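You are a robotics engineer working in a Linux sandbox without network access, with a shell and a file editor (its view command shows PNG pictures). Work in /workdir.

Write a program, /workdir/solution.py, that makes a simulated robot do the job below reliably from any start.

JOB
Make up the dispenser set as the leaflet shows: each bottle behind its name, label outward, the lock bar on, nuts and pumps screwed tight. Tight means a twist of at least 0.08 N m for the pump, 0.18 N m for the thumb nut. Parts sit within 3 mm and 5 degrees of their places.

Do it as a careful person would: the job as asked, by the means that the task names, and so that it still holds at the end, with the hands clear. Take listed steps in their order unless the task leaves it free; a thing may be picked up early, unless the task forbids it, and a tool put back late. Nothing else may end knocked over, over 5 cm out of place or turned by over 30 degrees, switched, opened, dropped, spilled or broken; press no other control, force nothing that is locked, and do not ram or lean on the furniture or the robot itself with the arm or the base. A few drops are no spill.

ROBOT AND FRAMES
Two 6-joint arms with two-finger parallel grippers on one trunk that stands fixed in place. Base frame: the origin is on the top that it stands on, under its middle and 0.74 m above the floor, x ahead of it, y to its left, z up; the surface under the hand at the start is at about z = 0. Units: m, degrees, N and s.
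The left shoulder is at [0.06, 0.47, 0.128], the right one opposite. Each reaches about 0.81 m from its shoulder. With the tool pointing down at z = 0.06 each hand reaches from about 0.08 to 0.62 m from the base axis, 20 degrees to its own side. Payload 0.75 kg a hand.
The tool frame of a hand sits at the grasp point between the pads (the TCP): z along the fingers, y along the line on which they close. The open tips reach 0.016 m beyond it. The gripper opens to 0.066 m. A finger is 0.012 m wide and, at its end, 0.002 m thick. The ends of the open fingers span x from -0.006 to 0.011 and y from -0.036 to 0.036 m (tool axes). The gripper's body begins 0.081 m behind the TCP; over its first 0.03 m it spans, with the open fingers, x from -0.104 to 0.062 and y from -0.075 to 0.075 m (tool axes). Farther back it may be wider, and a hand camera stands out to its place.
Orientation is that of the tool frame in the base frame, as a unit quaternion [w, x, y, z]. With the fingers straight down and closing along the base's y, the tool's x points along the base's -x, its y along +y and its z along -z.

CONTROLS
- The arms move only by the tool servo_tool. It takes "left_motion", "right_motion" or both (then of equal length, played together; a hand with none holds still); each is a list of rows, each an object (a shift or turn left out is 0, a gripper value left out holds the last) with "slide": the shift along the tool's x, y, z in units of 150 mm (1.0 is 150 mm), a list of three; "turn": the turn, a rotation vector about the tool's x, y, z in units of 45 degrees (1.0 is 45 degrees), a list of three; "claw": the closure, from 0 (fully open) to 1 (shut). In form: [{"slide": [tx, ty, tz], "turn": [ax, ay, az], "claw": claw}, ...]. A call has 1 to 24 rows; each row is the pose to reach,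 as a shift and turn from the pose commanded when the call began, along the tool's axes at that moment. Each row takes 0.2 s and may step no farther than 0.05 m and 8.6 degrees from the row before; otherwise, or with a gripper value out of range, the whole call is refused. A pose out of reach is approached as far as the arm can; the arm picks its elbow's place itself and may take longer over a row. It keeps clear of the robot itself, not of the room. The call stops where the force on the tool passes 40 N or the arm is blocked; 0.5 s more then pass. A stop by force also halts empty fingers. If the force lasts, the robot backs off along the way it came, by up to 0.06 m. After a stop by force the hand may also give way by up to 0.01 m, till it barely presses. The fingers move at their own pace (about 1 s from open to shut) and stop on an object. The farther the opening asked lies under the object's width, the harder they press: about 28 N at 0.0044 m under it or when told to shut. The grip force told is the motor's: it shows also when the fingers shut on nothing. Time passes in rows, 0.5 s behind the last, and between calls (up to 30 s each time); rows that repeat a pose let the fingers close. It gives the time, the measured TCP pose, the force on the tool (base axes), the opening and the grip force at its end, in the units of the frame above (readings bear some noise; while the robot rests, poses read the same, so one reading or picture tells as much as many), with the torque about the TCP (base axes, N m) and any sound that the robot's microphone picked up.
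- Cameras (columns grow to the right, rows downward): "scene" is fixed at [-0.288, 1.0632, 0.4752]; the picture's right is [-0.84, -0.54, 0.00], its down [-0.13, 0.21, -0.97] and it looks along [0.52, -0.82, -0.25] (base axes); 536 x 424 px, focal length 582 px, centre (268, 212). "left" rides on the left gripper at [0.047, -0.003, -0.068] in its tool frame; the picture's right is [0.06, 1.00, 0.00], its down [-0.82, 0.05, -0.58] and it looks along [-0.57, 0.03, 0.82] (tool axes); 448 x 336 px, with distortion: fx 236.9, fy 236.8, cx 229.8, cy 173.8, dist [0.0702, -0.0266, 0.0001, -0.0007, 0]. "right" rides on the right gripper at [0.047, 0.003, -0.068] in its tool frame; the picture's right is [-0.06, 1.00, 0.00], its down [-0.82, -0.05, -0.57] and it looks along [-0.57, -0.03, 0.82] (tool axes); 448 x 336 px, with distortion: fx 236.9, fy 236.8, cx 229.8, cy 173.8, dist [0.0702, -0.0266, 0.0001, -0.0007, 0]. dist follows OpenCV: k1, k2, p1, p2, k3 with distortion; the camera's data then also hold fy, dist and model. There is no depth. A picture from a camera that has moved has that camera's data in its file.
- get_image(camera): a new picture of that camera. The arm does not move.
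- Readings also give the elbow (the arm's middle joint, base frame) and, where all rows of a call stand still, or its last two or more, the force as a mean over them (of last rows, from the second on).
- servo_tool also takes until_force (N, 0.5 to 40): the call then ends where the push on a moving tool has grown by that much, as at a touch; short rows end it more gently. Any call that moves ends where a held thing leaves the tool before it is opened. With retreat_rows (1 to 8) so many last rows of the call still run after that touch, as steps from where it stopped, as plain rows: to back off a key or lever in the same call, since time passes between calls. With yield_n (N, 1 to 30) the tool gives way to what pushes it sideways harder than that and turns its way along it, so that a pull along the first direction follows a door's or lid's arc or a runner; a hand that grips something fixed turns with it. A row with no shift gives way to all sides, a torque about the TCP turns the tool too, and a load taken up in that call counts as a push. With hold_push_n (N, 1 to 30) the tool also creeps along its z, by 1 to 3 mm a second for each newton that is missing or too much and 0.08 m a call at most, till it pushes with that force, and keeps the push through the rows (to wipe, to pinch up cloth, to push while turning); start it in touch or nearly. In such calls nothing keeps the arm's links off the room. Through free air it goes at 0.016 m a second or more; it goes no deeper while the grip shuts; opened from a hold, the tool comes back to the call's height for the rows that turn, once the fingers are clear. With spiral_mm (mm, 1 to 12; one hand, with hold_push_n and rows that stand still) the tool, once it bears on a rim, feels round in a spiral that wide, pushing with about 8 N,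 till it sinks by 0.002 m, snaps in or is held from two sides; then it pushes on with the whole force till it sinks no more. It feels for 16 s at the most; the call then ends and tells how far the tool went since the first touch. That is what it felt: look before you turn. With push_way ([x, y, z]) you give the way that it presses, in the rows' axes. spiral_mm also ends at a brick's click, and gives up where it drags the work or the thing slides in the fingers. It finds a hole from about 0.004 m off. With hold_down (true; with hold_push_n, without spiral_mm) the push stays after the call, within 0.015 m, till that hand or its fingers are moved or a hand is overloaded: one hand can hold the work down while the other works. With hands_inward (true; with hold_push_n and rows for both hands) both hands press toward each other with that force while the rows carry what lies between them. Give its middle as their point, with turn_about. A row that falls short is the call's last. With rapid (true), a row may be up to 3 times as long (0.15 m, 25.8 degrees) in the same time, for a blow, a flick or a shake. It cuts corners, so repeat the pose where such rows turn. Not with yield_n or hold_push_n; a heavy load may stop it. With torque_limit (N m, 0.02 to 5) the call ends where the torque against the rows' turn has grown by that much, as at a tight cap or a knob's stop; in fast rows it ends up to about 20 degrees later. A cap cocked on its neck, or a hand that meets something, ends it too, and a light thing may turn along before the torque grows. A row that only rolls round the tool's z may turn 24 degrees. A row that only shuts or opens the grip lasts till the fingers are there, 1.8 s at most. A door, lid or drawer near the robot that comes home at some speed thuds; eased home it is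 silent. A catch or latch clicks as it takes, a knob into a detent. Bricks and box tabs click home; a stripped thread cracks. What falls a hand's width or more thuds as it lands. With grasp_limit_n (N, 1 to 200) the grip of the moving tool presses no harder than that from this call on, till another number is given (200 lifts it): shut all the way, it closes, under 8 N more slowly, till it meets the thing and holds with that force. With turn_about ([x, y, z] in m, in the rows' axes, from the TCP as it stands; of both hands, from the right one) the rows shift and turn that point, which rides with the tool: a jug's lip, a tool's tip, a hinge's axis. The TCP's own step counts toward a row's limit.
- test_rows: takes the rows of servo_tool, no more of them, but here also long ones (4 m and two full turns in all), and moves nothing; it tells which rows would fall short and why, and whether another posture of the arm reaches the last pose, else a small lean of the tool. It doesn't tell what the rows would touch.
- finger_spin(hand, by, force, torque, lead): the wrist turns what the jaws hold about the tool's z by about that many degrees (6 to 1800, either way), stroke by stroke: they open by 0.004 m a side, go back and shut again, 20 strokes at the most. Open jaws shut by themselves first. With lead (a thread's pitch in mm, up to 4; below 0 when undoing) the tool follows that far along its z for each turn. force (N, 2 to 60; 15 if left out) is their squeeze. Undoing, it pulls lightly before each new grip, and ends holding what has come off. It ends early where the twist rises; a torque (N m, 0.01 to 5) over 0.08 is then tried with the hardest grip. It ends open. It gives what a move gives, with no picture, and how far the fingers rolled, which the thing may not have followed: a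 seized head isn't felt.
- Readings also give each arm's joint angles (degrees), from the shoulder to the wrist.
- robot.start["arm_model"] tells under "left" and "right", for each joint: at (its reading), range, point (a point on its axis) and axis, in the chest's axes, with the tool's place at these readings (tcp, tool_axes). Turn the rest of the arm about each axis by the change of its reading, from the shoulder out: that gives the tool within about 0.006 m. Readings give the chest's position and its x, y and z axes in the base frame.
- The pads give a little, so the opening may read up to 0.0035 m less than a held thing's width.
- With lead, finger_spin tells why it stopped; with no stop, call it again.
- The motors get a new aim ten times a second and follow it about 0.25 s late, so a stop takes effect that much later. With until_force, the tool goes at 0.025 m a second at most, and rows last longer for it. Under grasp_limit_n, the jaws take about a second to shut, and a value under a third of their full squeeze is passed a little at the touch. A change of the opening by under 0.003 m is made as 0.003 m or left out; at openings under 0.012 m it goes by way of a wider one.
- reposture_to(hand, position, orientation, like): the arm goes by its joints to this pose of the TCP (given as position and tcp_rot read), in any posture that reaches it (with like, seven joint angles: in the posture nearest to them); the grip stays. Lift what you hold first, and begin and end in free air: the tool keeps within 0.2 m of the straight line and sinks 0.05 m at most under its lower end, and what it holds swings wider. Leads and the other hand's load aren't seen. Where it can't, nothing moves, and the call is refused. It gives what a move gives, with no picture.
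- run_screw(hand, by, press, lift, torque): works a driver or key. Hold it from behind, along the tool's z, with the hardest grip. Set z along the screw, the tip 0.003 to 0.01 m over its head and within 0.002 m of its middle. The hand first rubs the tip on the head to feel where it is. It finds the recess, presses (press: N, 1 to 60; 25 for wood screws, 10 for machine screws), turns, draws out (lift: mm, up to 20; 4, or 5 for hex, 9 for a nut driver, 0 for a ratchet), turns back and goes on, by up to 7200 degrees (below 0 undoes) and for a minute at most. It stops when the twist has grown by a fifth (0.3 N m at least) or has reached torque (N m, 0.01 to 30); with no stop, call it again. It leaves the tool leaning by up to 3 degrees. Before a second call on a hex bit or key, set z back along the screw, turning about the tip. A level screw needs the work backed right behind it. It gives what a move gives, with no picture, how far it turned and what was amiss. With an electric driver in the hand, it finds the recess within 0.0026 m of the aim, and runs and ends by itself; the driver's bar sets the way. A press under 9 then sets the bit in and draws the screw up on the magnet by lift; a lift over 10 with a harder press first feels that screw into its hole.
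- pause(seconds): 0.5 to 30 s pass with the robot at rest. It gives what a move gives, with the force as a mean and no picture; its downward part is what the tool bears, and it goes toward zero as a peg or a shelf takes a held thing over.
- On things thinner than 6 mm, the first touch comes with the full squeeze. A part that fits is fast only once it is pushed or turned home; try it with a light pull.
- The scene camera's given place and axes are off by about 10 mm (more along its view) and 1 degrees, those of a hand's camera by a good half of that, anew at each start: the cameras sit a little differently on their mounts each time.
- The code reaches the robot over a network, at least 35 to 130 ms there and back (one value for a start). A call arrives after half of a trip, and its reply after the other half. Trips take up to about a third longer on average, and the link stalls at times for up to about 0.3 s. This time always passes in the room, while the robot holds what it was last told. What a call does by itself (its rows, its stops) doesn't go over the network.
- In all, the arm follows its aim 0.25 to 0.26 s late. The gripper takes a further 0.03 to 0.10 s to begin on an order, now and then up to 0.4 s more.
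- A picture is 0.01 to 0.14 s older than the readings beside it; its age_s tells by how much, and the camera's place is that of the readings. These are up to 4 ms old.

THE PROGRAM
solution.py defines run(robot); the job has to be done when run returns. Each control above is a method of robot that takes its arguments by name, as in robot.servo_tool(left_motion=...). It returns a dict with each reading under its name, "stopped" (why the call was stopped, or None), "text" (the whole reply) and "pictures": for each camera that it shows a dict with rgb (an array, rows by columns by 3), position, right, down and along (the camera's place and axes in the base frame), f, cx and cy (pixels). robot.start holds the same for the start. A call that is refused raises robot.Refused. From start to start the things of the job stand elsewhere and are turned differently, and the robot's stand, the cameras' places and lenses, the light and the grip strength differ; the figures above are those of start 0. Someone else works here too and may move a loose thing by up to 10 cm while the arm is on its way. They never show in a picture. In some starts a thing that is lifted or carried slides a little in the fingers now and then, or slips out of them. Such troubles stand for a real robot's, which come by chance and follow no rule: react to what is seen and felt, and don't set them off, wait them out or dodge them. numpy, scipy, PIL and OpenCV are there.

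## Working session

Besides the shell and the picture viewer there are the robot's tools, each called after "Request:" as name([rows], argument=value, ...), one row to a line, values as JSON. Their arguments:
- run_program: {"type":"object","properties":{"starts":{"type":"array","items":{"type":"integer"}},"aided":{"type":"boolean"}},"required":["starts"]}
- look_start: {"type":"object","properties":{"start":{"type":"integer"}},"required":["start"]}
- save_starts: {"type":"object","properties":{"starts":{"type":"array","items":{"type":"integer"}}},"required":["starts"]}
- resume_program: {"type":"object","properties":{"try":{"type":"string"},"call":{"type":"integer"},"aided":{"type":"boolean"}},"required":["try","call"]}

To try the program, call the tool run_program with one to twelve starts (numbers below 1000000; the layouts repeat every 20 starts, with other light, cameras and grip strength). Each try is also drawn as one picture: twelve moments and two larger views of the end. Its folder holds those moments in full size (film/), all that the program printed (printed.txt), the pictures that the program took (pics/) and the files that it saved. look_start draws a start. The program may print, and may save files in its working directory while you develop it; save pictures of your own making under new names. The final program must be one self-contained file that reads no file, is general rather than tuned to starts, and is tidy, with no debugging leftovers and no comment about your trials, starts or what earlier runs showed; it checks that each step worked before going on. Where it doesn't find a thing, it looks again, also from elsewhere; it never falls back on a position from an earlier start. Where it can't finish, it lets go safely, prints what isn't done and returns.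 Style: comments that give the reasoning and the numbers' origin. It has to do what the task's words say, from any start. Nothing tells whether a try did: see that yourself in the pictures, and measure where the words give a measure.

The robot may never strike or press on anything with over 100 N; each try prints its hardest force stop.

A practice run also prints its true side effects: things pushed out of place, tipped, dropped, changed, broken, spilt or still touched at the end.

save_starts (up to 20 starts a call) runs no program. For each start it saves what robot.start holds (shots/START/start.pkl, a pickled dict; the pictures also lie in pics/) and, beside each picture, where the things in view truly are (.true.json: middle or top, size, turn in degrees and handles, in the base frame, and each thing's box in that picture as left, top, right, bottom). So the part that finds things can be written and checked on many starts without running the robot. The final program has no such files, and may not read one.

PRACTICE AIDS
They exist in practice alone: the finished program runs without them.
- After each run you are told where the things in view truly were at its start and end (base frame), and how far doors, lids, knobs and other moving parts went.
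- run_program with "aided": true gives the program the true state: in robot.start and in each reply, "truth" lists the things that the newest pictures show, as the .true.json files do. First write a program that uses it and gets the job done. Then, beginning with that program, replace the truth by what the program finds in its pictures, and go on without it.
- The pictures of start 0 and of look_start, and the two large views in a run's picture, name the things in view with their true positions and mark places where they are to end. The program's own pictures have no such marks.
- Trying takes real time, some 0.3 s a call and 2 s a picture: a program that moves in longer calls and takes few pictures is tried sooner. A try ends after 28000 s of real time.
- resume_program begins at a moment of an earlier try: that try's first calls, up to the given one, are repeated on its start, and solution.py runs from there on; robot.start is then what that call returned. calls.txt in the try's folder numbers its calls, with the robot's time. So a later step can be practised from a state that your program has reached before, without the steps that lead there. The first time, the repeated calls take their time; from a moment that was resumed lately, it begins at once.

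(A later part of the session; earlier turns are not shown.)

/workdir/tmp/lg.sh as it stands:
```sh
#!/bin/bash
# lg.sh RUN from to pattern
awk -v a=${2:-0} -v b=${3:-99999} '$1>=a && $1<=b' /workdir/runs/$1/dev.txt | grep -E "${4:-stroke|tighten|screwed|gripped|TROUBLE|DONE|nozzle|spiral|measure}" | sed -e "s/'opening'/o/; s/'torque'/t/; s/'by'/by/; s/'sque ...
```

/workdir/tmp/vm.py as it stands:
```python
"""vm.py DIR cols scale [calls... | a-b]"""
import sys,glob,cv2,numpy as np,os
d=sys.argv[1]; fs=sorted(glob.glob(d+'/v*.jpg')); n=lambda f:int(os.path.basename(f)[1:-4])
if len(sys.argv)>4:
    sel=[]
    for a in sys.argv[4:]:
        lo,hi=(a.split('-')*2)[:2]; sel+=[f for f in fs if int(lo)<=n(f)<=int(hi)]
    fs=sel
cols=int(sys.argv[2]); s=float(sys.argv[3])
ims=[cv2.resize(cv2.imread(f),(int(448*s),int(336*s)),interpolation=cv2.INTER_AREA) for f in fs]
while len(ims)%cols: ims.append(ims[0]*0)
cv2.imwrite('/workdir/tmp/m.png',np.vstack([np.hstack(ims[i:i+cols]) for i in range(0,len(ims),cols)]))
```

```bash
cd /workdir && for s in 201 204 205 208 209 206 207; do echo == $s; grep -E "stroke|tighten|torque_limit.*stopped|screwed|crack|sound" runs/050_start$s/dev.txt | awk '$1>455' | sed -e "s/'//g" -e 's/stroke {by: /by /' -e 's/torque: /t /' -e 's/opening: /o /' -e 's/CALL servo_tool {torque_limit: 0.07} t [0-9.]*//' | awk '{ if ($2=="by" && $3+0<5 && $3+0>0) next; print }' | cut -c1-130 | head -24; done; grep -l -i "crack" runs/*/dev.txt
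```

```text
== 201
514 by 140.5537, total: 140.5537, t 0.12, o 0.03}
524 by 179.0338, total: 319.5875, t 0.07, o 0.03}
534 by 192.8807, total: 512.4682, t 0.09, o 0.0308}
544 by 147.3863, total: 659.8545, t 0.1, o 0.0308}
545 by 34.605, total: 694.4595, t 0.09, o 0.0308}
555  stopped in row 12 (right hand): the torque grew by the amount asked; the commanded pose is now the measured one
555 by 29.6026, total: 724.0621, t -0.07, o 0.0308}
563 tighten {twists: [0.0, 0.11, 0.15, 0.18], friction: 0.09}
564 screwed {total: 732.7552}
608 by 149.9839, total: 149.9839, t 0.1, o 0.0308}
616 by 181.19, total: 331.1739, t 0.09, o 0.0308}
623 by 179.8964, total: 511.0703, t 0.05, o 0.0308}
630 by 148.4175, total: 659.4878, t 0.08, o 0.0308}
631 by 32.3833, total: 691.8711, t 0.06, o 0.0308}
640  stopped in row 14 (right hand): the torque grew by the amount asked; the commanded pose is now the measured one
640 by 34.3252, total: 726.1964, t -0.08, o 0.0308}
646 tighten {twists: [0.0, 0.34], friction: 0.08}
647 screwed {total: 727.8985}
695 by 155.1469, total: 155.1469, t 0.06, o 0.0308}
702 by 180.0405, total: 335.1874, t 0.09, o 0.0308}
713 by 180.857, total: 516.0444, t 0.12, o 0.0308}
721 by 143.735, total: 659.7794, t 0.07, o 0.0308}
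722 by 36.4884, total: 696.2678, t 0.07, o 0.0308}
729  stopped in row 12 (right hand): the torque grew by the amount asked; the commanded pose is now the measured one
== 204
477 by 283.909, total: 283.909, t 0.09, o 0.0243}
483 by 283.8584, total: 567.7674, t 0.14, o 0.0251}
488 by 283.9884, total: 851.7558, t 0.06, o 0.0243}
493 by 284.3384, total: 1136.0942, t 0.09, o 0.0251}
498 by 284.4559, total: 1420.5501, t 0.13, o 0.0243}
503 by 284.1076, total: 1704.6577, t 0.12, o 0.0251}
509 by 284.3372, total: 1988.9949, t 0.09, o 0.0243}
514 by 110.1148, total: 2099.1097, t 0.12, o 0.0251}
515 by 64.6099, total: 2163.7195, t 0.18, o 0.0249}
526 tighten {twists: [0.0, 0.065, 0.055, 0.145, 0.155, 0.195, 0.245], friction: 0.105}
527 screwed {total: 2180.9509}
578 by 156.1898, total: 156.1898, t 0.07, o 0.031}
589 by 181.5073, total: 337.6971, t 0.05, o 0.031}
599 by 178.7296, total: 516.4266, t 0.05, o 0.031}
608 by 143.0815, total: 659.5082, t 0.07, o 0.031}
609 by 38.4239, total: 697.932, t 0.09, o 0.031}
618  stopped in row 12 (right hand): the torque grew by the amount asked; the commanded pose is now the measured one
618 by 27.7596, total: 725.6917, t -0.1, o 0.031}
626 tighten {twists: [0.0, 0.14, 0.15, 0.16], friction: 0.07}
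627 screwed {total: 734.3207}
678 by 149.8346, total: 149.8346, t 0.07, o 0.031}
685 by 180.3276, total: 330.1622, t 0.07, o 0.031}
695 by 179.7336, total: 509.8958, t 0.09, o 0.031}
703 by 149.8823, total: 659.7781, t 0.06, o 0.031}
== 205
511 by 166.3404, total: 166.3404, t 0.07, o 0.0309}
523 by 179.4464, total: 345.7868, t 0.08, o 0.0309}
538 by 180.1562, total: 525.943, t 0.08, o 0.0309}
550 by 133.4419, total: 659.3849, t 0.07, o 0.0308}
551 by 47.5804, total: 706.9653, t 0.19, o 0.0308}
560 tighten {twists: [0.0, 0.065, 0.135, 0.155, 0.125], friction: 0.075}
561 screwed {total: 718.1287}
606 by 164.0678, total: 164.0678, t 0.1, o 0.0306}
616 by 175.3295, total: 339.3973, t 0.11, o 0.0309}
623 by 177.7144, total: 517.1116, t 0.09, o 0.0309}
630 by 142.2092, total: 659.3208, t 0.08, o 0.0309}
631 by 41.1291, total: 700.4499, t 0.07, o 0.0309}
642  stopped in row 8 (right hand): the torque grew by the amount asked; the commanded pose is now the measured one
642 by 18.8195, total: 719.2694, t -0.09, o 0.0309}
652 tighten {twists: [0.0, 0.13, 0.11, 0.15, 0.13], friction: 0.09}
653 screwed {total: 730.9331}
745 by 159.1742, total: 159.1742, t 0.09, o 0.0308}
755 by 180.162, total: 339.3362, t 0.09, o 0.0309}
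763 by 180.4299, total: 519.7661, t 0.08, o 0.0308}
772 by 139.9676, total: 659.7337, t 0.07, o 0.0309}
773 by 40.6345, total: 700.3682, t 0.09, o 0.0309}
783  stopped in row 14 (right hand): the torque grew by the amount asked; the commanded pose is now the measured one
783 by 35.7553, total: 736.1236, t 0.0, o 0.0308}
791 tighten {twists: [0.0, 0.32], friction: 0.09}
== 208
462 tighten {twists: [0.0, 0.17, 0.26, 0.28, 0.3], friction: 0.1}
463 screwed {total: 2214.6255}
509 by 163.873, total: 163.873, t 0.09, o 0.0308}
522 by 175.619, total: 339.492, t 0.09, o 0.0308}
534 by 179.5044, total: 518.9963, t 0.09, o 0.0308}
547 by 140.5457, total: 659.5421, t 0.14, o 0.0308}
548 by 38.2967, total: 697.8388, t 0.09, o 0.0308}
560  stopped in row 14 (right hand): the torque grew by the amount asked; the commanded pose is now the measured one
560 by 32.5103, total: 730.3491, t -0.1, o 0.0309}
570 tighten {twists: [0.0, 0.25], friction: 0.09}
571 screwed {total: 732.3472}
614 by 156.0697, total: 156.0697, t 0.09, o 0.0308}
623 by 179.8298, total: 335.8995, t 0.13, o 0.0308}
630 by 180.2631, total: 516.1627, t 0.11, o 0.0309}
639 by 143.4725, total: 659.6352, t 0.12, o 0.0308}
640 by 37.0859, total: 696.721, t 0.13, o 0.0308}
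648  stopped in row 8 (right hand): the torque grew by the amount asked; the commanded pose is now the measured one
648 by 16.3993, total: 713.1203, t -0.11, o 0.0309}
656 tighten {twists: [0.0, 0.09, 0.09, 0.11, 0.21], friction: 0.12}
657 screwed {total: 724.0811}
705 by 148.3512, total: 148.3512, t 0.13, o 0.0308}
713 by 179.3743, total: 327.7255, t 0.11, o 0.0308}
722 by 180.291, total: 508.0165, t 0.11, o 0.0308}
733 by 151.7969, total: 659.8135, t 0.11, o 0.0309}
== 209
463 tighten {twists: [0.0, 0.02, 0.05, 0.1, 0.09, 0.1, 0.14, 0.11, 0.11, 0.04, 0.17, 0.2], friction: 0.11}
464 screwed {total: 2196.5122}
517 by 163.5923, total: 163.5923, t 0.07, o 0.031}
527 by 184.3443, total: 347.9366, t 0.09, o 0.031}
539 by 179.4065, total: 527.3431, t 0.04, o 0.031}
547 by 132.0507, total: 659.3939, t 0.09, o 0.031}
548 by 49.2329, total: 708.6267, t 0.1, o 0.031}
560  stopped in row 12 (right hand): the torque grew by the amount asked; the commanded pose is now the measured one
560 by 27.9185, total: 736.5452, t 0.0, o 0.031}
569 tighten {twists: [0.0, 0.26], friction: 0.09}
570 screwed {total: 738.5233}
618 by 160.2586, total: 160.2586, t 0.12, o 0.031}
628 by 178.1105, total: 338.3691, t 0.06, o 0.031}
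635 by 179.2051, total: 517.5742, t 0.07, o 0.031}
644 by 141.6325, total: 659.2067, t 0.08, o 0.031}
645 by 40.1037, total: 699.3104, t 0.07, o 0.031}
653  stopped in row 8 (right hand): the torque grew by the amount asked; the commanded pose is now the measured one
653 by 17.9092, total: 717.2197, t -0.06, o 0.031}
661 tighten {twists: [0.0, 0.16], friction: 0.07}
662 screwed {total: 719.7166}
708 by 150.0468, total: 150.0468, t 0.09, o 0.031}
716 by 177.1047, total: 327.1515, t 0.1, o 0.031}
724 by 181.2995, total: 508.451, t 0.06, o 0.031}
734 by 151.3089, total: 659.7599, t 0.08, o 0.031}
== 206
497 by 147.1304, total: 147.1304, t 0.09, o 0.0308}
505 by 176.4863, total: 323.6168, t 0.08, o 0.0308}
514 by 179.3311, total: 502.9479, t 0.07, o 0.0311}
521 by 156.8239, total: 659.7718, t 0.1, o 0.0308}
522 by 23.5322, total: 683.304, t 0.1, o 0.0308}
531  stopped in row 19 (right hand): the torque grew by the amount asked; the commanded pose is now the measured one
531 by 49.7414, total: 733.0454, t -0.05, o 0.0308}
538 tighten {twists: [0.0, 0.16], friction: 0.09}
539 screwed {total: 735.4417}
611 by 151.876, total: 151.876, t 0.01, o 0.0308}
621 by 179.9568, total: 331.8328, t 0.1, o 0.0308}
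631 tighten {twists: [0.0, 0.1, 0.04, 0.07, 0.07, 0.1], friction: 0.01}
632 by -297.5401, total: 48.6979, t -0.08, o 0.0311}
642 by 283.0303, total: 331.7282, t 0.1, o 0.0308}
654 tighten {twists: [0.0, 0.08, 0.11, 0.07, 0.09], friction: 0.01}
655 by -295.7248, total: 47.8246, t -0.11, o 0.0311}
666 by 104.6998, total: 152.5244, t 0.1, o 0.0308}
679 tighten {twists: [0.0, 0.07, 0.06, 0.06, 0.09, 0.07, 0.07], friction: 0.01}
680 by -301.8504, total: -131.2272, t -0.03, o 0.0308}
690 by 105.5054, total: 105.5054, t 0.1, o 0.0308}
703 tighten {twists: [0.0, 0.06, 0.05, 0.07, 0.08, 0.11, 0.1], friction: 0.01}
704 by -301.3635, total: -178.3478, t -0.03, o 0.0308}
714 by 283.625, total: 283.625, t 0.07, o 0.0308}
727 tighten {twists: [0.0, 0.1, 0.09, 0.07, 0.05, 0.05, 0.06, 0.07], friction: 0.01}
== 207
503 by 158.8313, total: 158.8313, t 0.1, o 0.0311}
512 by 179.3511, total: 338.1825, t 0.08, o 0.0311}
523 by 179.9609, total: 518.1433, t 0.09, o 0.0311}
530 by 141.0415, total: 659.1848, t 0.04, o 0.0311}
531 by 40.4051, total: 699.5899, t 0.12, o 0.0311}
539  stopped in row 16 (right hand): the torque grew by the amount asked; the commanded pose is now the measured one
539 by 42.2825, total: 741.8724, t -0.07, o 0.0311}
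550 tighten {twists: [0.0, 0.09, 0.03, 0.14, 0.11, 0.1], friction: 0.09}
551 screwed {total: 756.177}
597 by 154.737, total: 154.737, t 0.09, o 0.0311}
608 by 180.8841, total: 335.6211, t 0.03, o 0.0311}
617 by 179.6768, total: 515.298, t 0.1, o 0.0311}
626 by 144.0849, total: 659.3828, t 0.07, o 0.0311}
627 by 37.6348, total: 697.0176, t 0.09, o 0.0311}
634  stopped in row 8 (right hand): the torque grew by the amount asked; the commanded pose is now the measured one
634 by 18.1606, total: 715.1782, t -0.08, o 0.0311}
647 tighten {twists: [0.0, 0.14, 0.14, 0.12, 0.2], friction: 0.09}
648 screwed {total: 726.2822}
693 by 144.6289, total: 144.6289, t 0.09, o 0.0304}
702 by 179.845, total: 324.4739, t 0.07, o 0.0301}
710 by 179.6721, total: 504.146, t 0.08, o 0.0301}
721 by 155.0796, total: 659.2255, t 0.07, o 0.0311}
722 by 38.2718, total: 697.4973, t 0.07, o 0.0311}
730 by 64.5285, total: 762.0258, t 0.14, o 0.0311}
```

```bash
cd /workdir && tmp/lg.sh 050_start201 444 472 . 190 | grep -v "pushed\|hold {"; echo; tmp/lg.sh 050_start206 540 553 . 190 | grep -v "pushed\|hold {"
```

```text
444 l go [330.0 320.0 240.0] hd -0 lean 0 off [-1.4 -1.3 -2.8] [-0.1 0.2 -0.2] F [4.2 -2.9 1.5] lag [-0.2 -0.9 -0.3 -0.0 0.2 0.3] mv [-31.2 -53.8 66.9 1.2 -13.2 67.5] 
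445 r go [399.5 -247.2 264.5] hd -29 lean 5 off [1.1 -1.6 -5.8] [-0.5 0.7 -0.4] F [-3.7 -4.6 -3.5] lag [0.3 -0.5 -0.9 -0.1 0.1 0.1] mv [6.5 17.9 -25.1 -4.8 5.6 35.0] 
446    r OK  pump rack r0.74 m0.80 n131 c0.00 s11 [363.0 -265.4 -8.7] yaw 171.7 tilt 0.3
446    r OK  pump r0.55 m0.59 n48 c0.00 s0 [450.9 -276.2 88.0] yaw -85.7 tilt 0.3
446    r OK  pump r0.62 m0.69 n42 c0.00 s4 [363.9 -264.0 90.5] yaw -124.5 tilt 0.4
446    r BAD pump r0.00 m0.00 n0 c0.00 s0 [278.5 -252.4 90.0] yaw -97.0 tilt 0.2
446    find pump NOT FOUND
447 r go [430.1 -220.2 264.5] hd -69 lean 5 off [2.6 -0.9 -6.1] [-0.6 0.7 -0.3] F [-6.4 -5.6 -3.9] lag [0.3 -0.9 -0.3 -0.0 -0.2 0.3] mv [0.6 12.2 -16.9 -0.3 8.5 39.9] 
448    r OK  pump r0.60 m0.66 n40 c0.00 s1 [279.4 -250.9 98.6] yaw -97.0 tilt 0.3
449 r go [468.8 -275.9 187.7] hd -0 lean 10 off [0.3 1.0 -5.2] [-0.4 0.7 0.1] F [0.6 0.6 2.0] lag [-0.3 -0.7 0.5 0.2 -0.4 -0.4] mv [-12.3 5.7 6.0 9.1 -3.6 -79.7] 
450    r OK  pump r0.55 m0.60 n83 c0.00 s10 [450.0 -273.0 90.1] yaw -94.5 tilt 0.2
450 nozzle {turn: 0.0, best: 0.8135, other: 0.2133}
450    r OK  pump r0.60 m0.63 n83 c0.00 s1 [450.3 -272.9 89.6] yaw -95.6 tilt 0.3
450 measure {off: [[278.8, -283.4, -29.1]], turn: [0.2, 0.1, -101.3]}
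451 r go [449.8 -273.0 174.7] hd -6 lean 0 off [0.8 -1.5 -9.2] [-0.9 1.3 -0.2] F [7.4 3.1 0.5] lag [0.2 -2.0 0.5 0.1 -0.6 0.2] mv [2.8 -9.5 17.5 -4.1 -16.6 8.2] 
452    r OK  pump r0.43 m0.45 n88 c0.00 s3 [450.4 -273.5 92.1] yaw -95.2 tilt 0.5
453 r go [449.9 -272.8 143.5] hd -5 lean 0 off [1.9 -1.7 -2.7] [-0.2 0.7 -0.5] F [0.9 -0.7 2.3] lag [0.4 -1.1 0.9 -0.2 -0.7 -0.5] mv [0.0 0.7 3.7 -0.3 -5.0 -0.1] 
454    r OK  pump r0.42 m0.44 n107 c0.00 s3 [450.7 -273.1 93.0] yaw -94.9 tilt 0.8
455 r go [450.0 -273.0 113.9] hd -5 lean 1 off [1.9 -2.1 -4.8] [-0.4 0.7 -0.0] F [0.7 0.9 2.5] lag [0.4 -0.8 0.8 -0.1 -0.5 -0.0] mv [0.1 1.7 3.6 -0.4 -5.2 -0.5] 
456 r go [450.0 -273.0 113.9] hd -5 lean 1 off [1.3 -2.3 -5.0] [-0.5 1.0 -0.1] F [4.2 1.7 0.3] lag [0.4 -1.6 0.8 -0.0 -0.7 0.6] mv [0.0 0.1 -0.1 0.0 0.3 0.1] 
457 r go [450.0 -273.0 113.9] hd -5 lean 1 off [-0.2 -1.6 -5.7] [-0.4 0.7 -0.1] F [6.8 3.0 -0.2] lag [0.4 -1.9 0.5 -0.0 -0.5 0.5] mv [0.2 -0.3 0.6 -0.0 -0.6 0.2] 
458 r go [450.0 -273.0 113.9] hd -5 lean 1 off [-0.7 -0.3 -2.3] [-0.3 0.2 -0.1] F [2.8 0.6 -2.5] lag [0.3 -1.8 -0.4 0.2 -0.4 -0.0] mv [0.3 -0.5 0.1 -0.2 -0.1 0.3] 
459 gripped {o: 0.0343, sq: 29.2}
459 TROUBLE {text: the fingers missed the pump}
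460 CALL reposture_to {hand: right, position: [0.45206955317413156, -0.26812311002799905, 0.11606089531137026], orientation: [0.028959547971338193, 0.036455192662807445, 0.9988457407232355, 
462 r go [449.2 -273.3 174.7] hd -5 lean 1 off [-2.7 -0.3 -4.4] [-0.1 0.7 0.4] F [-0.2 -0.5 -2.7] lag [0.2 -1.6 -1.1 -0.1 -0.1 0.0] mv [0.0 -2.4 -7.8 0.3 10.9 -0.6] 
463 r go [330.0 -320.0 240.0] hd -0 lean 0 off [-3.4 -1.0 -0.3] [0.1 0.2 -0.1] F [5.3 2.4 1.6] lag [0.2 -0.7 -0.2 -0.1 -0.2 -0.4] mv [1.8 -25.7 18.8 1.0 6.5 -2.9] 
464 l go [172.0 109.9 286.8] hd -73 lean 15 off [1.2 2.4 -6.2] [1.0 0.2 0.1] F [-1.5 5.3 -3.5] lag [0.4 -0.1 -1.3 0.0 -0.2 -0.2] mv [43.5 4.1 -11.8 -0.7 -6.3 -29.0] 
465    l OK  stand r0.74 m0.75 n489 c0.00 s4 [210.9 -11.2 2.3] yaw 6.9 tilt 0.2
466 l go [330.0 320.0 240.0] hd -0 lean 0 off [-3.9 0.9 -2.9] [0.4 0.6 -0.3] F [-1.0 0.4 0.4] lag [-0.3 -0.3 -0.5 0.2 -0.1 0.3] mv [-43.3 -4.3 11.4 0.2 7.3 29.1] 
467 r go [373.9 -311.5 205.6] hd 27 lean 12 off [-4.6 0.8 -2.4] [-0.1 0.4 0.1] F [-0.2 0.6 1.6] lag [-0.4 0.0 -0.4 0.1 -0.2 -0.4] mv [-1.7 1.1 6.5 -0.3 -19.4 -28.6] 
468    examine pump [447.9 -274.8 97.5] yaw -97.1 tilt 2.5 r0.76/v1.0
469 r go [412.3 -245.9 247.6] hd -38 lean 12 off [-1.7 0.4 -4.7] [-0.3 0.6 -0.1] F [-2.6 -2.5 -1.9] lag [0.1 -0.5 -1.0 -0.2 0.0 0.1] mv [10.6 18.2 -29.7 -11.3 20.7 75.2] 
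470    examine pump [447.5 -274.0 95.9] yaw -98.4 tilt 2.4 r0.70/v1.0 r0.76/v1.0
471 r go [433.7 -318.0 246.0] hd 72 lean 12 off [-1.6 1.4 -5.7] [-0.3 0.8 0.6] F [5.1 3.8 2.7] lag [-0.3 -1.3 -0.2 0.2 -0.2 -0.0] mv [-20.0 -5.3 7.2 21.0 -5.8 -130.4] 
472    examine pump [448.1 -274.8 96.1] yaw -98.8 tilt 1.1 r0.77/v1.0 r0.71/v1.0 r0.75/v1.0
472 hunted {name: pump, at: [448.1 -274.8 96.1] yaw -98.8 tilt 1.1}

540 r go [160.7 14.6 196.1] hd 80 lean 0 off [-0.9 -0.9 -3.8] [-0.3 0.0 0.1] F [-2.0 -9.0 -2.6] lag [0.1 -0.3 -1.5 0.1 0.4 -0.1] mv [0.1 0.2 -9.7 -0.0 9.8 -0.1] 
540 DONE {step: the pump of the shampoo bottle}
541 r go [311.9 -270.8 264.5] hd -25 lean 5 off [-2.0 0.9 -5.0] [-0.4 0.4 0.2] F [3.4 2.9 1.6] lag [-0.4 -0.9 -0.6 -0.1 0.1 0.2] mv [-37.1 -36.7 37.6 -4.1 -2.1 67.8] 
542    r OK  pump rack r0.84 m0.86 n192 c0.00 s4 [369.4 -296.7 -6.6] yaw -2.6 tilt 0.2
542    r OK  pump r0.58 m0.63 n46 c0.00 s0 [366.8 -295.2 92.1] yaw -90.9 tilt 0.2
542    r OK  pump r0.85 m0.91 n61 c0.00 s1 [279.9 -291.2 96.4] yaw -92.5 tilt 0.5
543 r go [383.1 -296.3 189.0] hd -0 lean 10 off [-1.7 0.2 -5.1] [-0.4 0.3 0.4] F [0.8 1.2 2.0] lag [-0.2 -0.1 -0.5 0.2 0.3 -0.2] mv [-15.2 15.8 -3.7 8.8 -1.8 -40.8] 
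544    r OK  pump r0.64 m0.68 n85 c0.00 s3 [365.9 -293.7 93.2] yaw -90.1 tilt 0.8
544 nozzle {turn: 0.0, best: 0.8108, other: 0.1124}
544    r OK  pump r0.66 m0.69 n84 c0.00 s0 [365.9 -293.7 92.8] yaw -89.9 tilt 1.0
544 measure {off: [[84.7, -335.3, -28.6]], turn: [-1.1, 0.6, -100.0]}
545 r go [366.0 -293.8 196.4] hd 0 lean 1 off [0.1 -1.9 -6.1] [-0.3 1.0 -0.1] F [5.6 2.3 1.3] lag [0.5 -1.3 -0.1 -0.3 -0.2 0.7] mv [3.4 -7.5 7.9 -4.1 -7.9 4.0] 
546    r OK  pump r0.45 m0.49 n77 c0.00 s7 [366.1 -294.7 94.6] yaw -89.9 tilt 1.3
547 r go [366.4 -293.6 145.9] hd 0 lean 1 off [-1.0 -0.6 -4.2] [-0.5 0.7 -0.4] F [0.9 0.1 2.0] lag [0.1 -0.4 0.1 -0.1 -0.3 -0.1] mv [0.5 2.0 7.1 -0.6 -9.0 0.9] 
548    r OK  pump r0.40 m0.41 n109 c0.00 s3 [365.7 -295.1 95.5] yaw -90.0 tilt 1.4
549 r go [365.8 -294.2 116.2] hd 0 lean 1 off [-2.0 -1.7 -4.9] [-0.6 0.7 -0.2] F [0.4 -0.1 2.3] lag [0.1 -0.3 -0.2 0.1 -0.1 -0.3] mv [0.1 1.5 4.2 -0.5 -5.7 0.2] 
550 r go [365.8 -294.2 116.2] hd 0 lean 1 off [-2.0 -1.2 -4.9] [-0.3 0.7 0.1] F [-0.5 -1.2 -1.8] lag [0.1 -1.0 -1.0 0.1 0.2 -0.2] mv [-0.0 -0.0 0.0 0.2 -0.1 -0.3] 
551 r go [365.8 -294.2 116.2] hd 0 lean 1 off [-1.1 -0.1 -2.4] [-0.3 0.7 -0.0] F [-0.7 -1.0 -2.5] lag [0.1 -1.3 -0.7 -0.2 -0.2 0.4] mv [0.1 0.0 -0.6 0.0 0.5 0.1] 
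552 gripped {o: 0.0342, sq: 26.2}
552 TROUBLE {text: the fingers missed the pump}
553 CALL reposture_to {hand: right, position: [0.3754564729096108, -0.2930017063049358, 0.11304009337328072], orientation: [0.0219573308762378, -0.018513158084063494, 0.9992798097600785, -0.
```

```bash
cd /workdir && tmp/lg.sh 050_start204 195 228 . 190 | grep -v "pushed\|hold {"; echo; tmp/lg.sh 050_start208 190 217 "measure|TROU| go " 190 
```

```text
195 r go [314.6 -242.8 68.4] hd -168 lean 0 off [-0.3 -0.8 -1.1] [-0.0 0.1 -0.2] F [-0.9 0.0 -3.9] lag [-0.1 -1.4 -1.0 -0.0 0.2 0.0] mv [-0.1 -3.2 -2.2 0.0 5.5 0.1] 
196    r OK  lock bar r0.71 m0.73 n319 c0.00 s3 in hand [-32.8 0.3 -14.3 -0.1 0.6 0.1]
197 r go [183.3 -4.7 173.5] hd -172 lean 1 off [2.3 -0.9 -2.9] [-0.5 0.4 -0.4] F [-2.5 -8.1 -2.9] lag [0.4 -0.7 -0.6 -0.2 -0.2 0.5] mv [32.6 20.7 -51.5 0.9 31.3 37.3] 
198 l go [194.0 157.0 256.8] hd -82 lean 35 off [1.0 1.8 -4.9] [0.9 0.3 -0.1] F [2.2 -3.6 2.3] lag [0.4 -0.8 -0.0 0.1 -0.5 0.0] mv [29.8 -14.4 16.8 15.5 -34.4 -56.7] 
199    r OK  lock bar r0.73 m0.74 n327 c0.00 s1 in hand [-33.5 0.2 -17.2 -0.4 -2.8 -0.1]
199    r OK  stand r0.59 m0.61 n160 c0.00 s1 [216.2 0.7 0.6] yaw -171.8 tilt 0.2
200    l OK  stand r0.67 m0.67 n644 c0.00 s1 [216.5 0.8 0.6] yaw -172.0 tilt 0.3
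200    l BAD lock bar r0.49 m0.55 n112 c0.00 s14 [219.1 -0.7 152.5] yaw -172.7 tilt 3.9
200 measure {off: [[-2.5, 2.4, 35.1], [-3.0, -1.3, 50.6]], turn: [0.1, -3.6, -0.9]}
201 r go [181.4 -5.6 162.3] hd -172 lean 3 off [3.6 -0.2 -6.4] [-0.6 0.2 -0.4] F [3.8 8.6 1.5] lag [0.4 -1.8 0.0 -0.1 0.0 0.5] mv [1.4 -1.0 4.1 -3.3 -4.0 1.1] 
202    r OK  lock bar r0.77 m0.78 n328 c0.00 s0 in hand [-33.5 0.2 -17.2 -0.4 -2.7 -0.1]
202    r BAD stand r0.43 m0.45 n168 c0.00 s7 [215.4 0.7 2.6] yaw -172.0 tilt 0.2
203    l OK  stand r0.68 m0.68 n563 c0.00 s1 [215.8 -0.1 0.8] yaw -171.8 tilt 0.1
203    l OK  lock bar r0.80 m0.87 n156 c0.00 s12 [219.1 0.6 136.9] yaw -172.2 tilt 1.3
203 measure {off: [[-3.6, 0.8, 26.8], [-3.6, -0.7, 29.6]], turn: [1.0, -0.7, -0.4]}
204 r go [181.5 -5.9 158.5] hd -172 lean 3 off [3.2 0.3 -6.0] [-0.6 0.1 -0.4] F [3.4 9.0 1.6] lag [0.4 -1.8 0.2 -0.1 -0.0 0.3] mv [0.1 -0.9 1.6 -0.2 -1.3 0.3] 
205 r go [181.5 -5.9 158.5] hd -172 lean 3 off [0.6 -1.3 -3.3] [-0.8 -0.0 0.0] F [2.5 9.3 1.6] lag [0.2 -1.9 0.0 0.2 -0.2 -0.3] mv [0.3 -0.4 0.1 -0.2 0.5 -0.1] 
206 r go [181.5 -5.9 158.5] hd -172 lean 3 off [0.2 -1.4 -2.9] [-0.7 0.1 0.0] F [0.7 -1.1 -3.2] lag [0.2 -2.0 -0.4 0.3 -0.6 0.2] mv [-0.0 -0.1 0.1 0.1 -0.1 -0.0] 
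207 r go [181.5 -5.9 158.5] hd -172 lean 3 off [-0.0 1.8 0.1] [0.5 0.1 -0.1] F [1.9 3.0 -1.4] lag [0.2 -2.0 -0.6 0.0 -0.0 0.2] mv [0.0 -0.3 -0.2 0.2 -0.7 0.1] 
208 r go [181.5 -5.9 158.5] hd -172 lean 3 off [-0.2 -1.2 0.1] [-0.2 0.0 0.0] F [0.8 3.0 -0.7] lag [0.2 -1.6 -0.2 -0.0 -0.2 -0.2] mv [0.0 -0.1 0.2 -0.2 0.6 -0.1] 
209 r go [181.5 -5.9 139.5] hd -172 lean 3 off [-0.4 0.2 2.7] [0.6 -0.0 -0.0] F [0.5 2.8 1.4] lag [0.1 -0.6 -0.2 -0.0 0.1 0.4] mv [0.0 -0.0 3.2 0.1 -4.0 0.2] 
210    r OK  lock bar r0.76 m0.77 n327 c0.00 s0 in hand [-33.5 0.2 -17.3 -0.2 -2.8 -0.1]
210    r OK  stand r0.52 m0.54 n222 c0.00 s7 [214.7 0.9 -0.7] yaw -171.6 tilt 0.2
211    l OK  stand r0.66 m0.66 n561 c0.00 s1 [216.0 -0.2 1.0] yaw -171.8 tilt 0.1
211    l OK  lock bar r0.66 m0.85 n171 c0.00 s26 [216.1 0.0 126.3] yaw -171.8 tilt 0.3
211 measure {off: [[-0.3, 0.0, 17.8], [-0.3, -0.2, 17.6]], turn: [-0.3, 0.0, -0.0]}
213    r OK  lock bar r0.83 m0.85 n232 c0.00 s3 in hand [-33.2 0.2 -17.5 -0.2 -2.8 -0.0]
213    r OK  stand r0.48 m0.50 n253 c0.00 s9 [214.3 -0.2 -0.5] yaw -171.7 tilt 0.5
214    l OK  stand r0.65 m0.66 n541 c0.00 s3 [215.8 -0.6 1.2] yaw -171.8 tilt 0.1
214    l OK  lock bar r0.72 m0.86 n149 c0.00 s20 [215.1 -0.6 115.9] yaw -171.9 tilt 0.4
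214 measure {off: [[0.6, 0.3, 7.5], [0.5, 0.1, 6.6]], turn: [0.2, 0.2, -0.0]}
215 r go [182.0 -5.2 123.0] hd -172 lean 3 off [-1.0 -0.1 4.1] [0.4 -0.2 0.0] F [1.0 0.7 1.5] lag [-0.1 -0.5 -0.0 0.2 -0.3 -0.4] mv [-0.0 -0.3 1.4 0.2 -1.7 -0.1] 
216    r OK  lock bar r0.87 m0.88 n227 c0.00 s1 in hand [-35.1 0.2 -17.7 -0.3 -3.2 -0.1]
216    r OK  stand r0.48 m0.50 n277 c0.00 s7 [214.6 -0.7 -0.4] yaw -171.8 tilt 0.6
217    l OK  stand r0.66 m0.66 n534 c0.00 s3 [215.8 -0.5 1.2] yaw -171.8 tilt 0.1
217    l BAD lock bar r0.38 m0.45 n151 c0.00 s20 [216.7 -0.2 113.9] yaw -172.3 tilt 1.8
217 measure {off: [[-2.0, -0.6, 5.2], [-2.0, -0.4, 2.3]], turn: [-0.9, 0.7, 0.1]}
219    r OK  lock bar r0.84 m0.86 n229 c0.00 s1 in hand [-34.9 0.2 -17.7 -0.3 -3.3 -0.2]
219    r OK  stand r0.50 m0.51 n279 c0.00 s1 [215.1 -0.8 0.6] yaw -171.8 tilt 0.2
220    l OK  stand r0.66 m0.66 n534 c0.00 s0 [215.6 -0.3 0.9] yaw -171.8 tilt 0.1
220    l BAD lock bar r0.35 m0.40 n150 c0.00 s17 [216.8 0.0 112.7] yaw -172.2 tilt 2.0
220 measure {off: [[-2.0, -0.7, 4.4], [-2.1, -0.2, 1.1]], turn: [-1.4, 0.8, 0.1]}
222    r OK  lock bar r0.86 m0.87 n231 c0.00 s0 in hand [-35.0 0.3 -17.8 -0.2 -3.5 -0.2]
222    r OK  stand r0.50 m0.51 n280 c0.00 s0 [215.5 -0.5 0.6] yaw -171.8 tilt 0.1
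223    l OK  stand r0.65 m0.66 n532 c0.00 s0 [215.7 -0.2 0.8] yaw -171.8 tilt 0.1
223    l BAD lock bar r0.35 m0.39 n151 c0.00 s16 [216.9 0.4 112.6] yaw -172.2 tilt 2.3
223 measure {off: [[-2.3, -0.8, 4.7], [-2.3, -0.4, 1.0]], turn: [-1.8, 0.9, 0.1]}
225    r OK  lock bar r0.86 m0.87 n235 c0.00 s1 in hand [-35.0 0.3 -17.7 -0.2 -3.6 -0.3]
225    r OK  stand r0.52 m0.53 n280 c0.00 s0 [215.6 -0.5 0.9] yaw -171.8 tilt 0.1
226    l OK  stand r0.66 m0.66 n533 c0.00 s0 [215.8 -0.2 0.9] yaw -171.8 tilt 0.1
226    l BAD lock bar r0.37 m0.40 n150 c0.00 s13 [217.3 0.7 112.7] yaw -172.2 tilt 2.6
226 measure {off: [[-2.4, -0.9, 5.0], [-2.5, -0.8, 0.9]], turn: [-2.2, 1.0, 0.0]}
227 TROUBLE {text: the lock bar does not go right down}
228 CALL reposture_to {hand: right, position: [0.18234649923459306, -0.010449525241220003, 0.13922001237755174], orientation: [-0.020559471374946965, 0.9986873871598019, 0.04170547121842953,

190 r go [189.7 -4.9 162.1] hd 10 lean 5 off [-1.1 -1.1 2.7] [0.2 -0.3 -0.1] F [-2.7 -8.2 -2.6] lag [-0.5 -0.5 -1.2 0.3 0.1 -0.5] mv [-1.3 1.3 -8.2 3.2 9.6 -2.0] 
192 measure {off: [[1.3, 2.1, 41.5], [1.3, 1.4, 40.9]], turn: [1.9, 0.1, -0.2]}
193 r go [189.7 -5.3 157.6] hd 10 lean 5 off [0.1 -0.0 -3.3] [-0.4 0.2 -0.1] F [3.0 9.7 0.7] lag [-0.3 -2.2 -0.0 0.1 -0.3 -0.3] mv [-0.5 -0.7 3.1 1.0 -3.6 -0.8] 
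194 r go [189.7 -5.3 157.6] hd 10 lean 5 off [0.5 0.9 0.5] [0.4 -0.2 -0.1] F [1.4 8.0 0.7] lag [-0.2 -1.9 -0.5 0.1 0.2 -0.3] mv [0.0 -0.5 0.1 -0.1 -0.5 0.0] 
195 r go [189.7 -5.3 157.6] hd 10 lean 5 off [0.2 -0.9 0.7] [-0.2 0.1 0.3] F [-1.9 -5.2 -3.2] lag [-0.2 -1.1 -0.7 0.2 -0.1 -0.1] mv [-0.1 0.1 -0.2 0.1 0.8 -0.4] 
196 r go [189.7 -5.3 157.6] hd 10 lean 5 off [1.1 -0.2 0.5] [0.0 -0.3 -0.6] F [2.0 5.2 1.3] lag [-0.1 -1.4 -0.1 0.3 -0.1 -0.0] mv [0.0 -0.1 0.1 -0.2 -0.4 0.8] 
197 r go [189.7 -5.3 157.6] hd 10 lean 5 off [-0.5 -0.2 0.8] [0.1 0.2 0.2] F [-0.6 0.4 0.3] lag [-0.1 -1.0 -0.6 0.1 0.1 -0.2] mv [-0.0 -0.0 0.0 0.5 0.1 -0.9] 
198 r go [189.7 -5.3 138.6] hd 10 lean 5 off [0.3 0.4 4.1] [0.5 0.0 0.0] F [-0.5 1.0 2.1] lag [0.0 -0.6 0.2 -0.2 -0.2 0.2] mv [-0.0 0.1 2.8 -0.0 -3.3 -0.1] 
200 measure {off: [[0.3, -0.1, 18.9], [0.3, -0.3, 17.8]], turn: [0.3, 0.3, -0.1]}
203 measure {off: [[1.3, 0.4, 6.9], [1.3, -0.2, 4.4]], turn: [-0.4, 0.6, -0.1]}
204 r go [191.5 -4.1 121.7] hd 10 lean 5 off [-1.1 0.6 4.4] [0.4 -0.1 -0.1] F [-1.3 -4.0 0.4] lag [-0.4 -0.5 -0.4 0.1 -0.2 -0.5] mv [-0.1 0.5 -0.2 0.4 -0.1 -0.3] 
206 measure {off: [[1.8, -0.5, 1.5], [1.8, -0.1, 4.0]], turn: [-1.1, -0.6, 0.1]}
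209 measure {off: [[1.7, -0.5, -0.3], [1.7, -0.8, 4.8]], turn: [-1.8, -1.2, -0.1]}
212 measure {off: [[1.8, -0.5, -0.6], [1.7, -0.9, 5.2]], turn: [-2.5, -1.4, -0.1]}
215 measure {off: [[2.0, -0.6, -0.7], [2.0, -0.9, 5.8]], turn: [-2.9, -1.5, -0.1]}
216 TROUBLE {text: the lock bar does not go right down}
```

```bash
cd /workdir && python3 tmp/vm.py runs/050_start201 3 1.2 450 452 454 && cp tmp/m.png tmp/m1.png && python3 tmp/vm.py runs/050_start206 3 1.2 544 546 548 && python3 -c "
import cv2,numpy as np
cv2.imwrite('tmp/m.png',np.vstack([cv2.imread('tmp/m1.png'),cv2.imread('tmp/m.png')]))"
```

```text
(no output)
```

View /workdir/tmp/m.png

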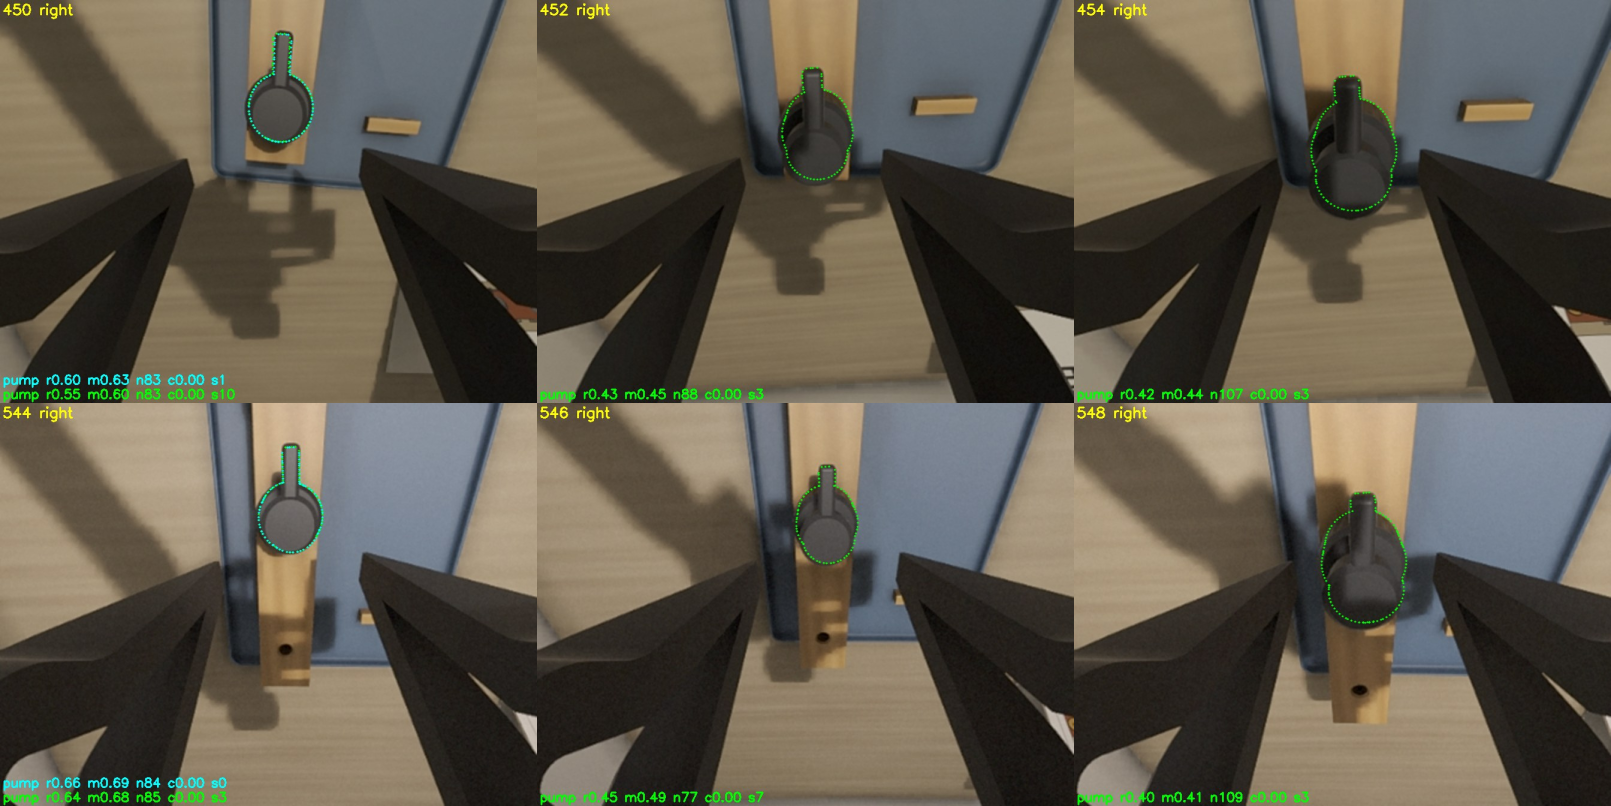

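```bash
cd /workdir && cat replay.py; ls runs/050_start201 | head; grep -E "pump" runs/050_start201/dev.txt | head -20 | cut -c1-150
```

```text
"""python3 replay.py RUN_DIR : runs solution.py against the recorded replies (in tmp/replay)."""
import sys,os,io,pickle,glob,shutil,numpy as np,cv2
class Done(BaseException): pass
class Fake:
    class Refused(Exception): pass
    hook=None
    def __init__(s,d):
        s.d=d; s.R=pickle.load(open(d+'/log.pkl','rb'))['replies']; s.i=0
        s.files=sorted((f for f in glob.glob(s.d+'/pics/*.png') if not os.path.basename(f).startswith('000_')),key=lambda f:int(os.path.basename(f).split('_')[0]))
        s.files=s.files[len(s.files)-sum(1 for x in s.R[1:] if not isinstance(x[2],str) and x[2]['pictures']):]
        s.start=s.load(0)
    def load(s,i):
        r=dict(s.R[i][2])
        k=sum(1 for x in s.R[1:i] if not isinstance(x[2],str) and x[2]['pictures'])
        def rd(f): im=cv2.imread(f); return None if im is None else im[:,:,::-1].copy()
        r['pictures']={c:dict(p,rgb=rd('%s/pics/000_%s.png'%(s.d,c) if i==0 else s.files[k])) for c,p in r['pictures'].items()}; return r
    def __getattr__(s,name):
        def call(**k):
            s.i+=1
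            if s.hook: s.hook()
            if s.i>=len(s.R) or s.R[s.i][0]!=name: print('diverged at',s.i,name); raise Done()
            if isinstance(s.R[s.i][2],str): raise s.Refused(s.R[s.i][2])
            return s.load(s.i)
        return call
def play(d,src,out,hook=None):
    shutil.rmtree(out,ignore_errors=True); os.makedirs(out); here=os.getcwd(); os.chdir(out)
    g={'__name__':'sol'}; exec(compile(open(src).read(),src,'exec'),g); f=Fake(d)
    if hook: f.hook=lambda: hook(g)
    try: g['run'](f)
    except Done: pass
    finally: os.chdir(here)
def state_at(d,n):
    buf=io.BytesIO()
    def hook(g):
        if g['_Dev'].calls<n: return
        names={id(v):k for k,v in g.items() if isinstance(v,g['Kind']) or isinstance(v,type) and v.__module__=='sol'}
        class P(pickle.Pickler):
            def persistent_id(s,o): return 'robot' if isinstance(o,g['_Recorder']) else 'none' if isinstance(o,g['View']) else names.get(id(o))
        P(buf).dump(g['_Dev'].scene); raise Done()
    play(d,d+'/solution.py','/workdir/tmp/replay_state',hook); assert buf.tell(); return buf.getvalue()
if __name__=='__main__':
    play(os.path.abspath(sys.argv[1]),'/workdir/solution.py','/workdir/tmp/replay'+(sys.argv[2] if len(sys.argv)>2 else ''))
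calls.txt
dev.txt
film
film.png
log.pkl
pics
printed.txt
solution.py
v000.jpg
v003.jpg
180    r OK  find pump rack r0.67 m0.73 n210 c0.62 s13 [366.8 -265.4 -7.4] yaw 171.7 tilt 0.4
180    r OK  find pump r0.80 m0.88 n40 c1.00 s0 [453.3 -276.4 90.0] yaw -86.5 tilt 0.2
180    r OK  find pump r0.66 m0.72 n43 c1.00 s1 [366.7 -263.3 90.6] yaw -127.5 tilt 0.4
180    find pump NOT FOUND
182    r OK  find pump r0.84 m0.90 n64 c1.00 s1 [279.7 -252.6 95.3] yaw -97.3 tilt 0.1
446    r OK  pump rack r0.74 m0.80 n131 c0.00 s11 [363.0 -265.4 -8.7] yaw 171.7 tilt 0.3
446    r OK  pump r0.55 m0.59 n48 c0.00 s0 [450.9 -276.2 88.0] yaw -85.7 tilt 0.3
446    r OK  pump r0.62 m0.69 n42 c0.00 s4 [363.9 -264.0 90.5] yaw -124.5 tilt 0.4
446    r BAD pump r0.00 m0.00 n0 c0.00 s0 [278.5 -252.4 90.0] yaw -97.0 tilt 0.2
446    find pump NOT FOUND
448    r OK  pump r0.60 m0.66 n40 c0.00 s1 [279.4 -250.9 98.6] yaw -97.0 tilt 0.3
450    r OK  pump r0.55 m0.60 n83 c0.00 s10 [450.0 -273.0 90.1] yaw -94.5 tilt 0.2
450    r OK  pump r0.60 m0.63 n83 c0.00 s1 [450.3 -272.9 89.6] yaw -95.6 tilt 0.3
452    r OK  pump r0.43 m0.45 n88 c0.00 s3 [450.4 -273.5 92.1] yaw -95.2 tilt 0.5
454    r OK  pump r0.42 m0.44 n107 c0.00 s3 [450.7 -273.1 93.0] yaw -94.9 tilt 0.8
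459 TROUBLE {'text': 'the fingers missed the pump'}
468    examine pump [447.9 -274.8 97.5] yaw -97.1 tilt 2.5 r0.76/v1.0
470    examine pump [447.5 -274.0 95.9] yaw -98.4 tilt 2.4 r0.70/v1.0 r0.76/v1.0
472    examine pump [448.1 -274.8 96.1] yaw -98.8 tilt 1.1 r0.77/v1.0 r0.71/v1.0 r0.75/v1.0
472 hunted {'name': 'pump', 'at': '[448.1 -274.8 96.1] yaw -98.8 tilt 1.1'}
```

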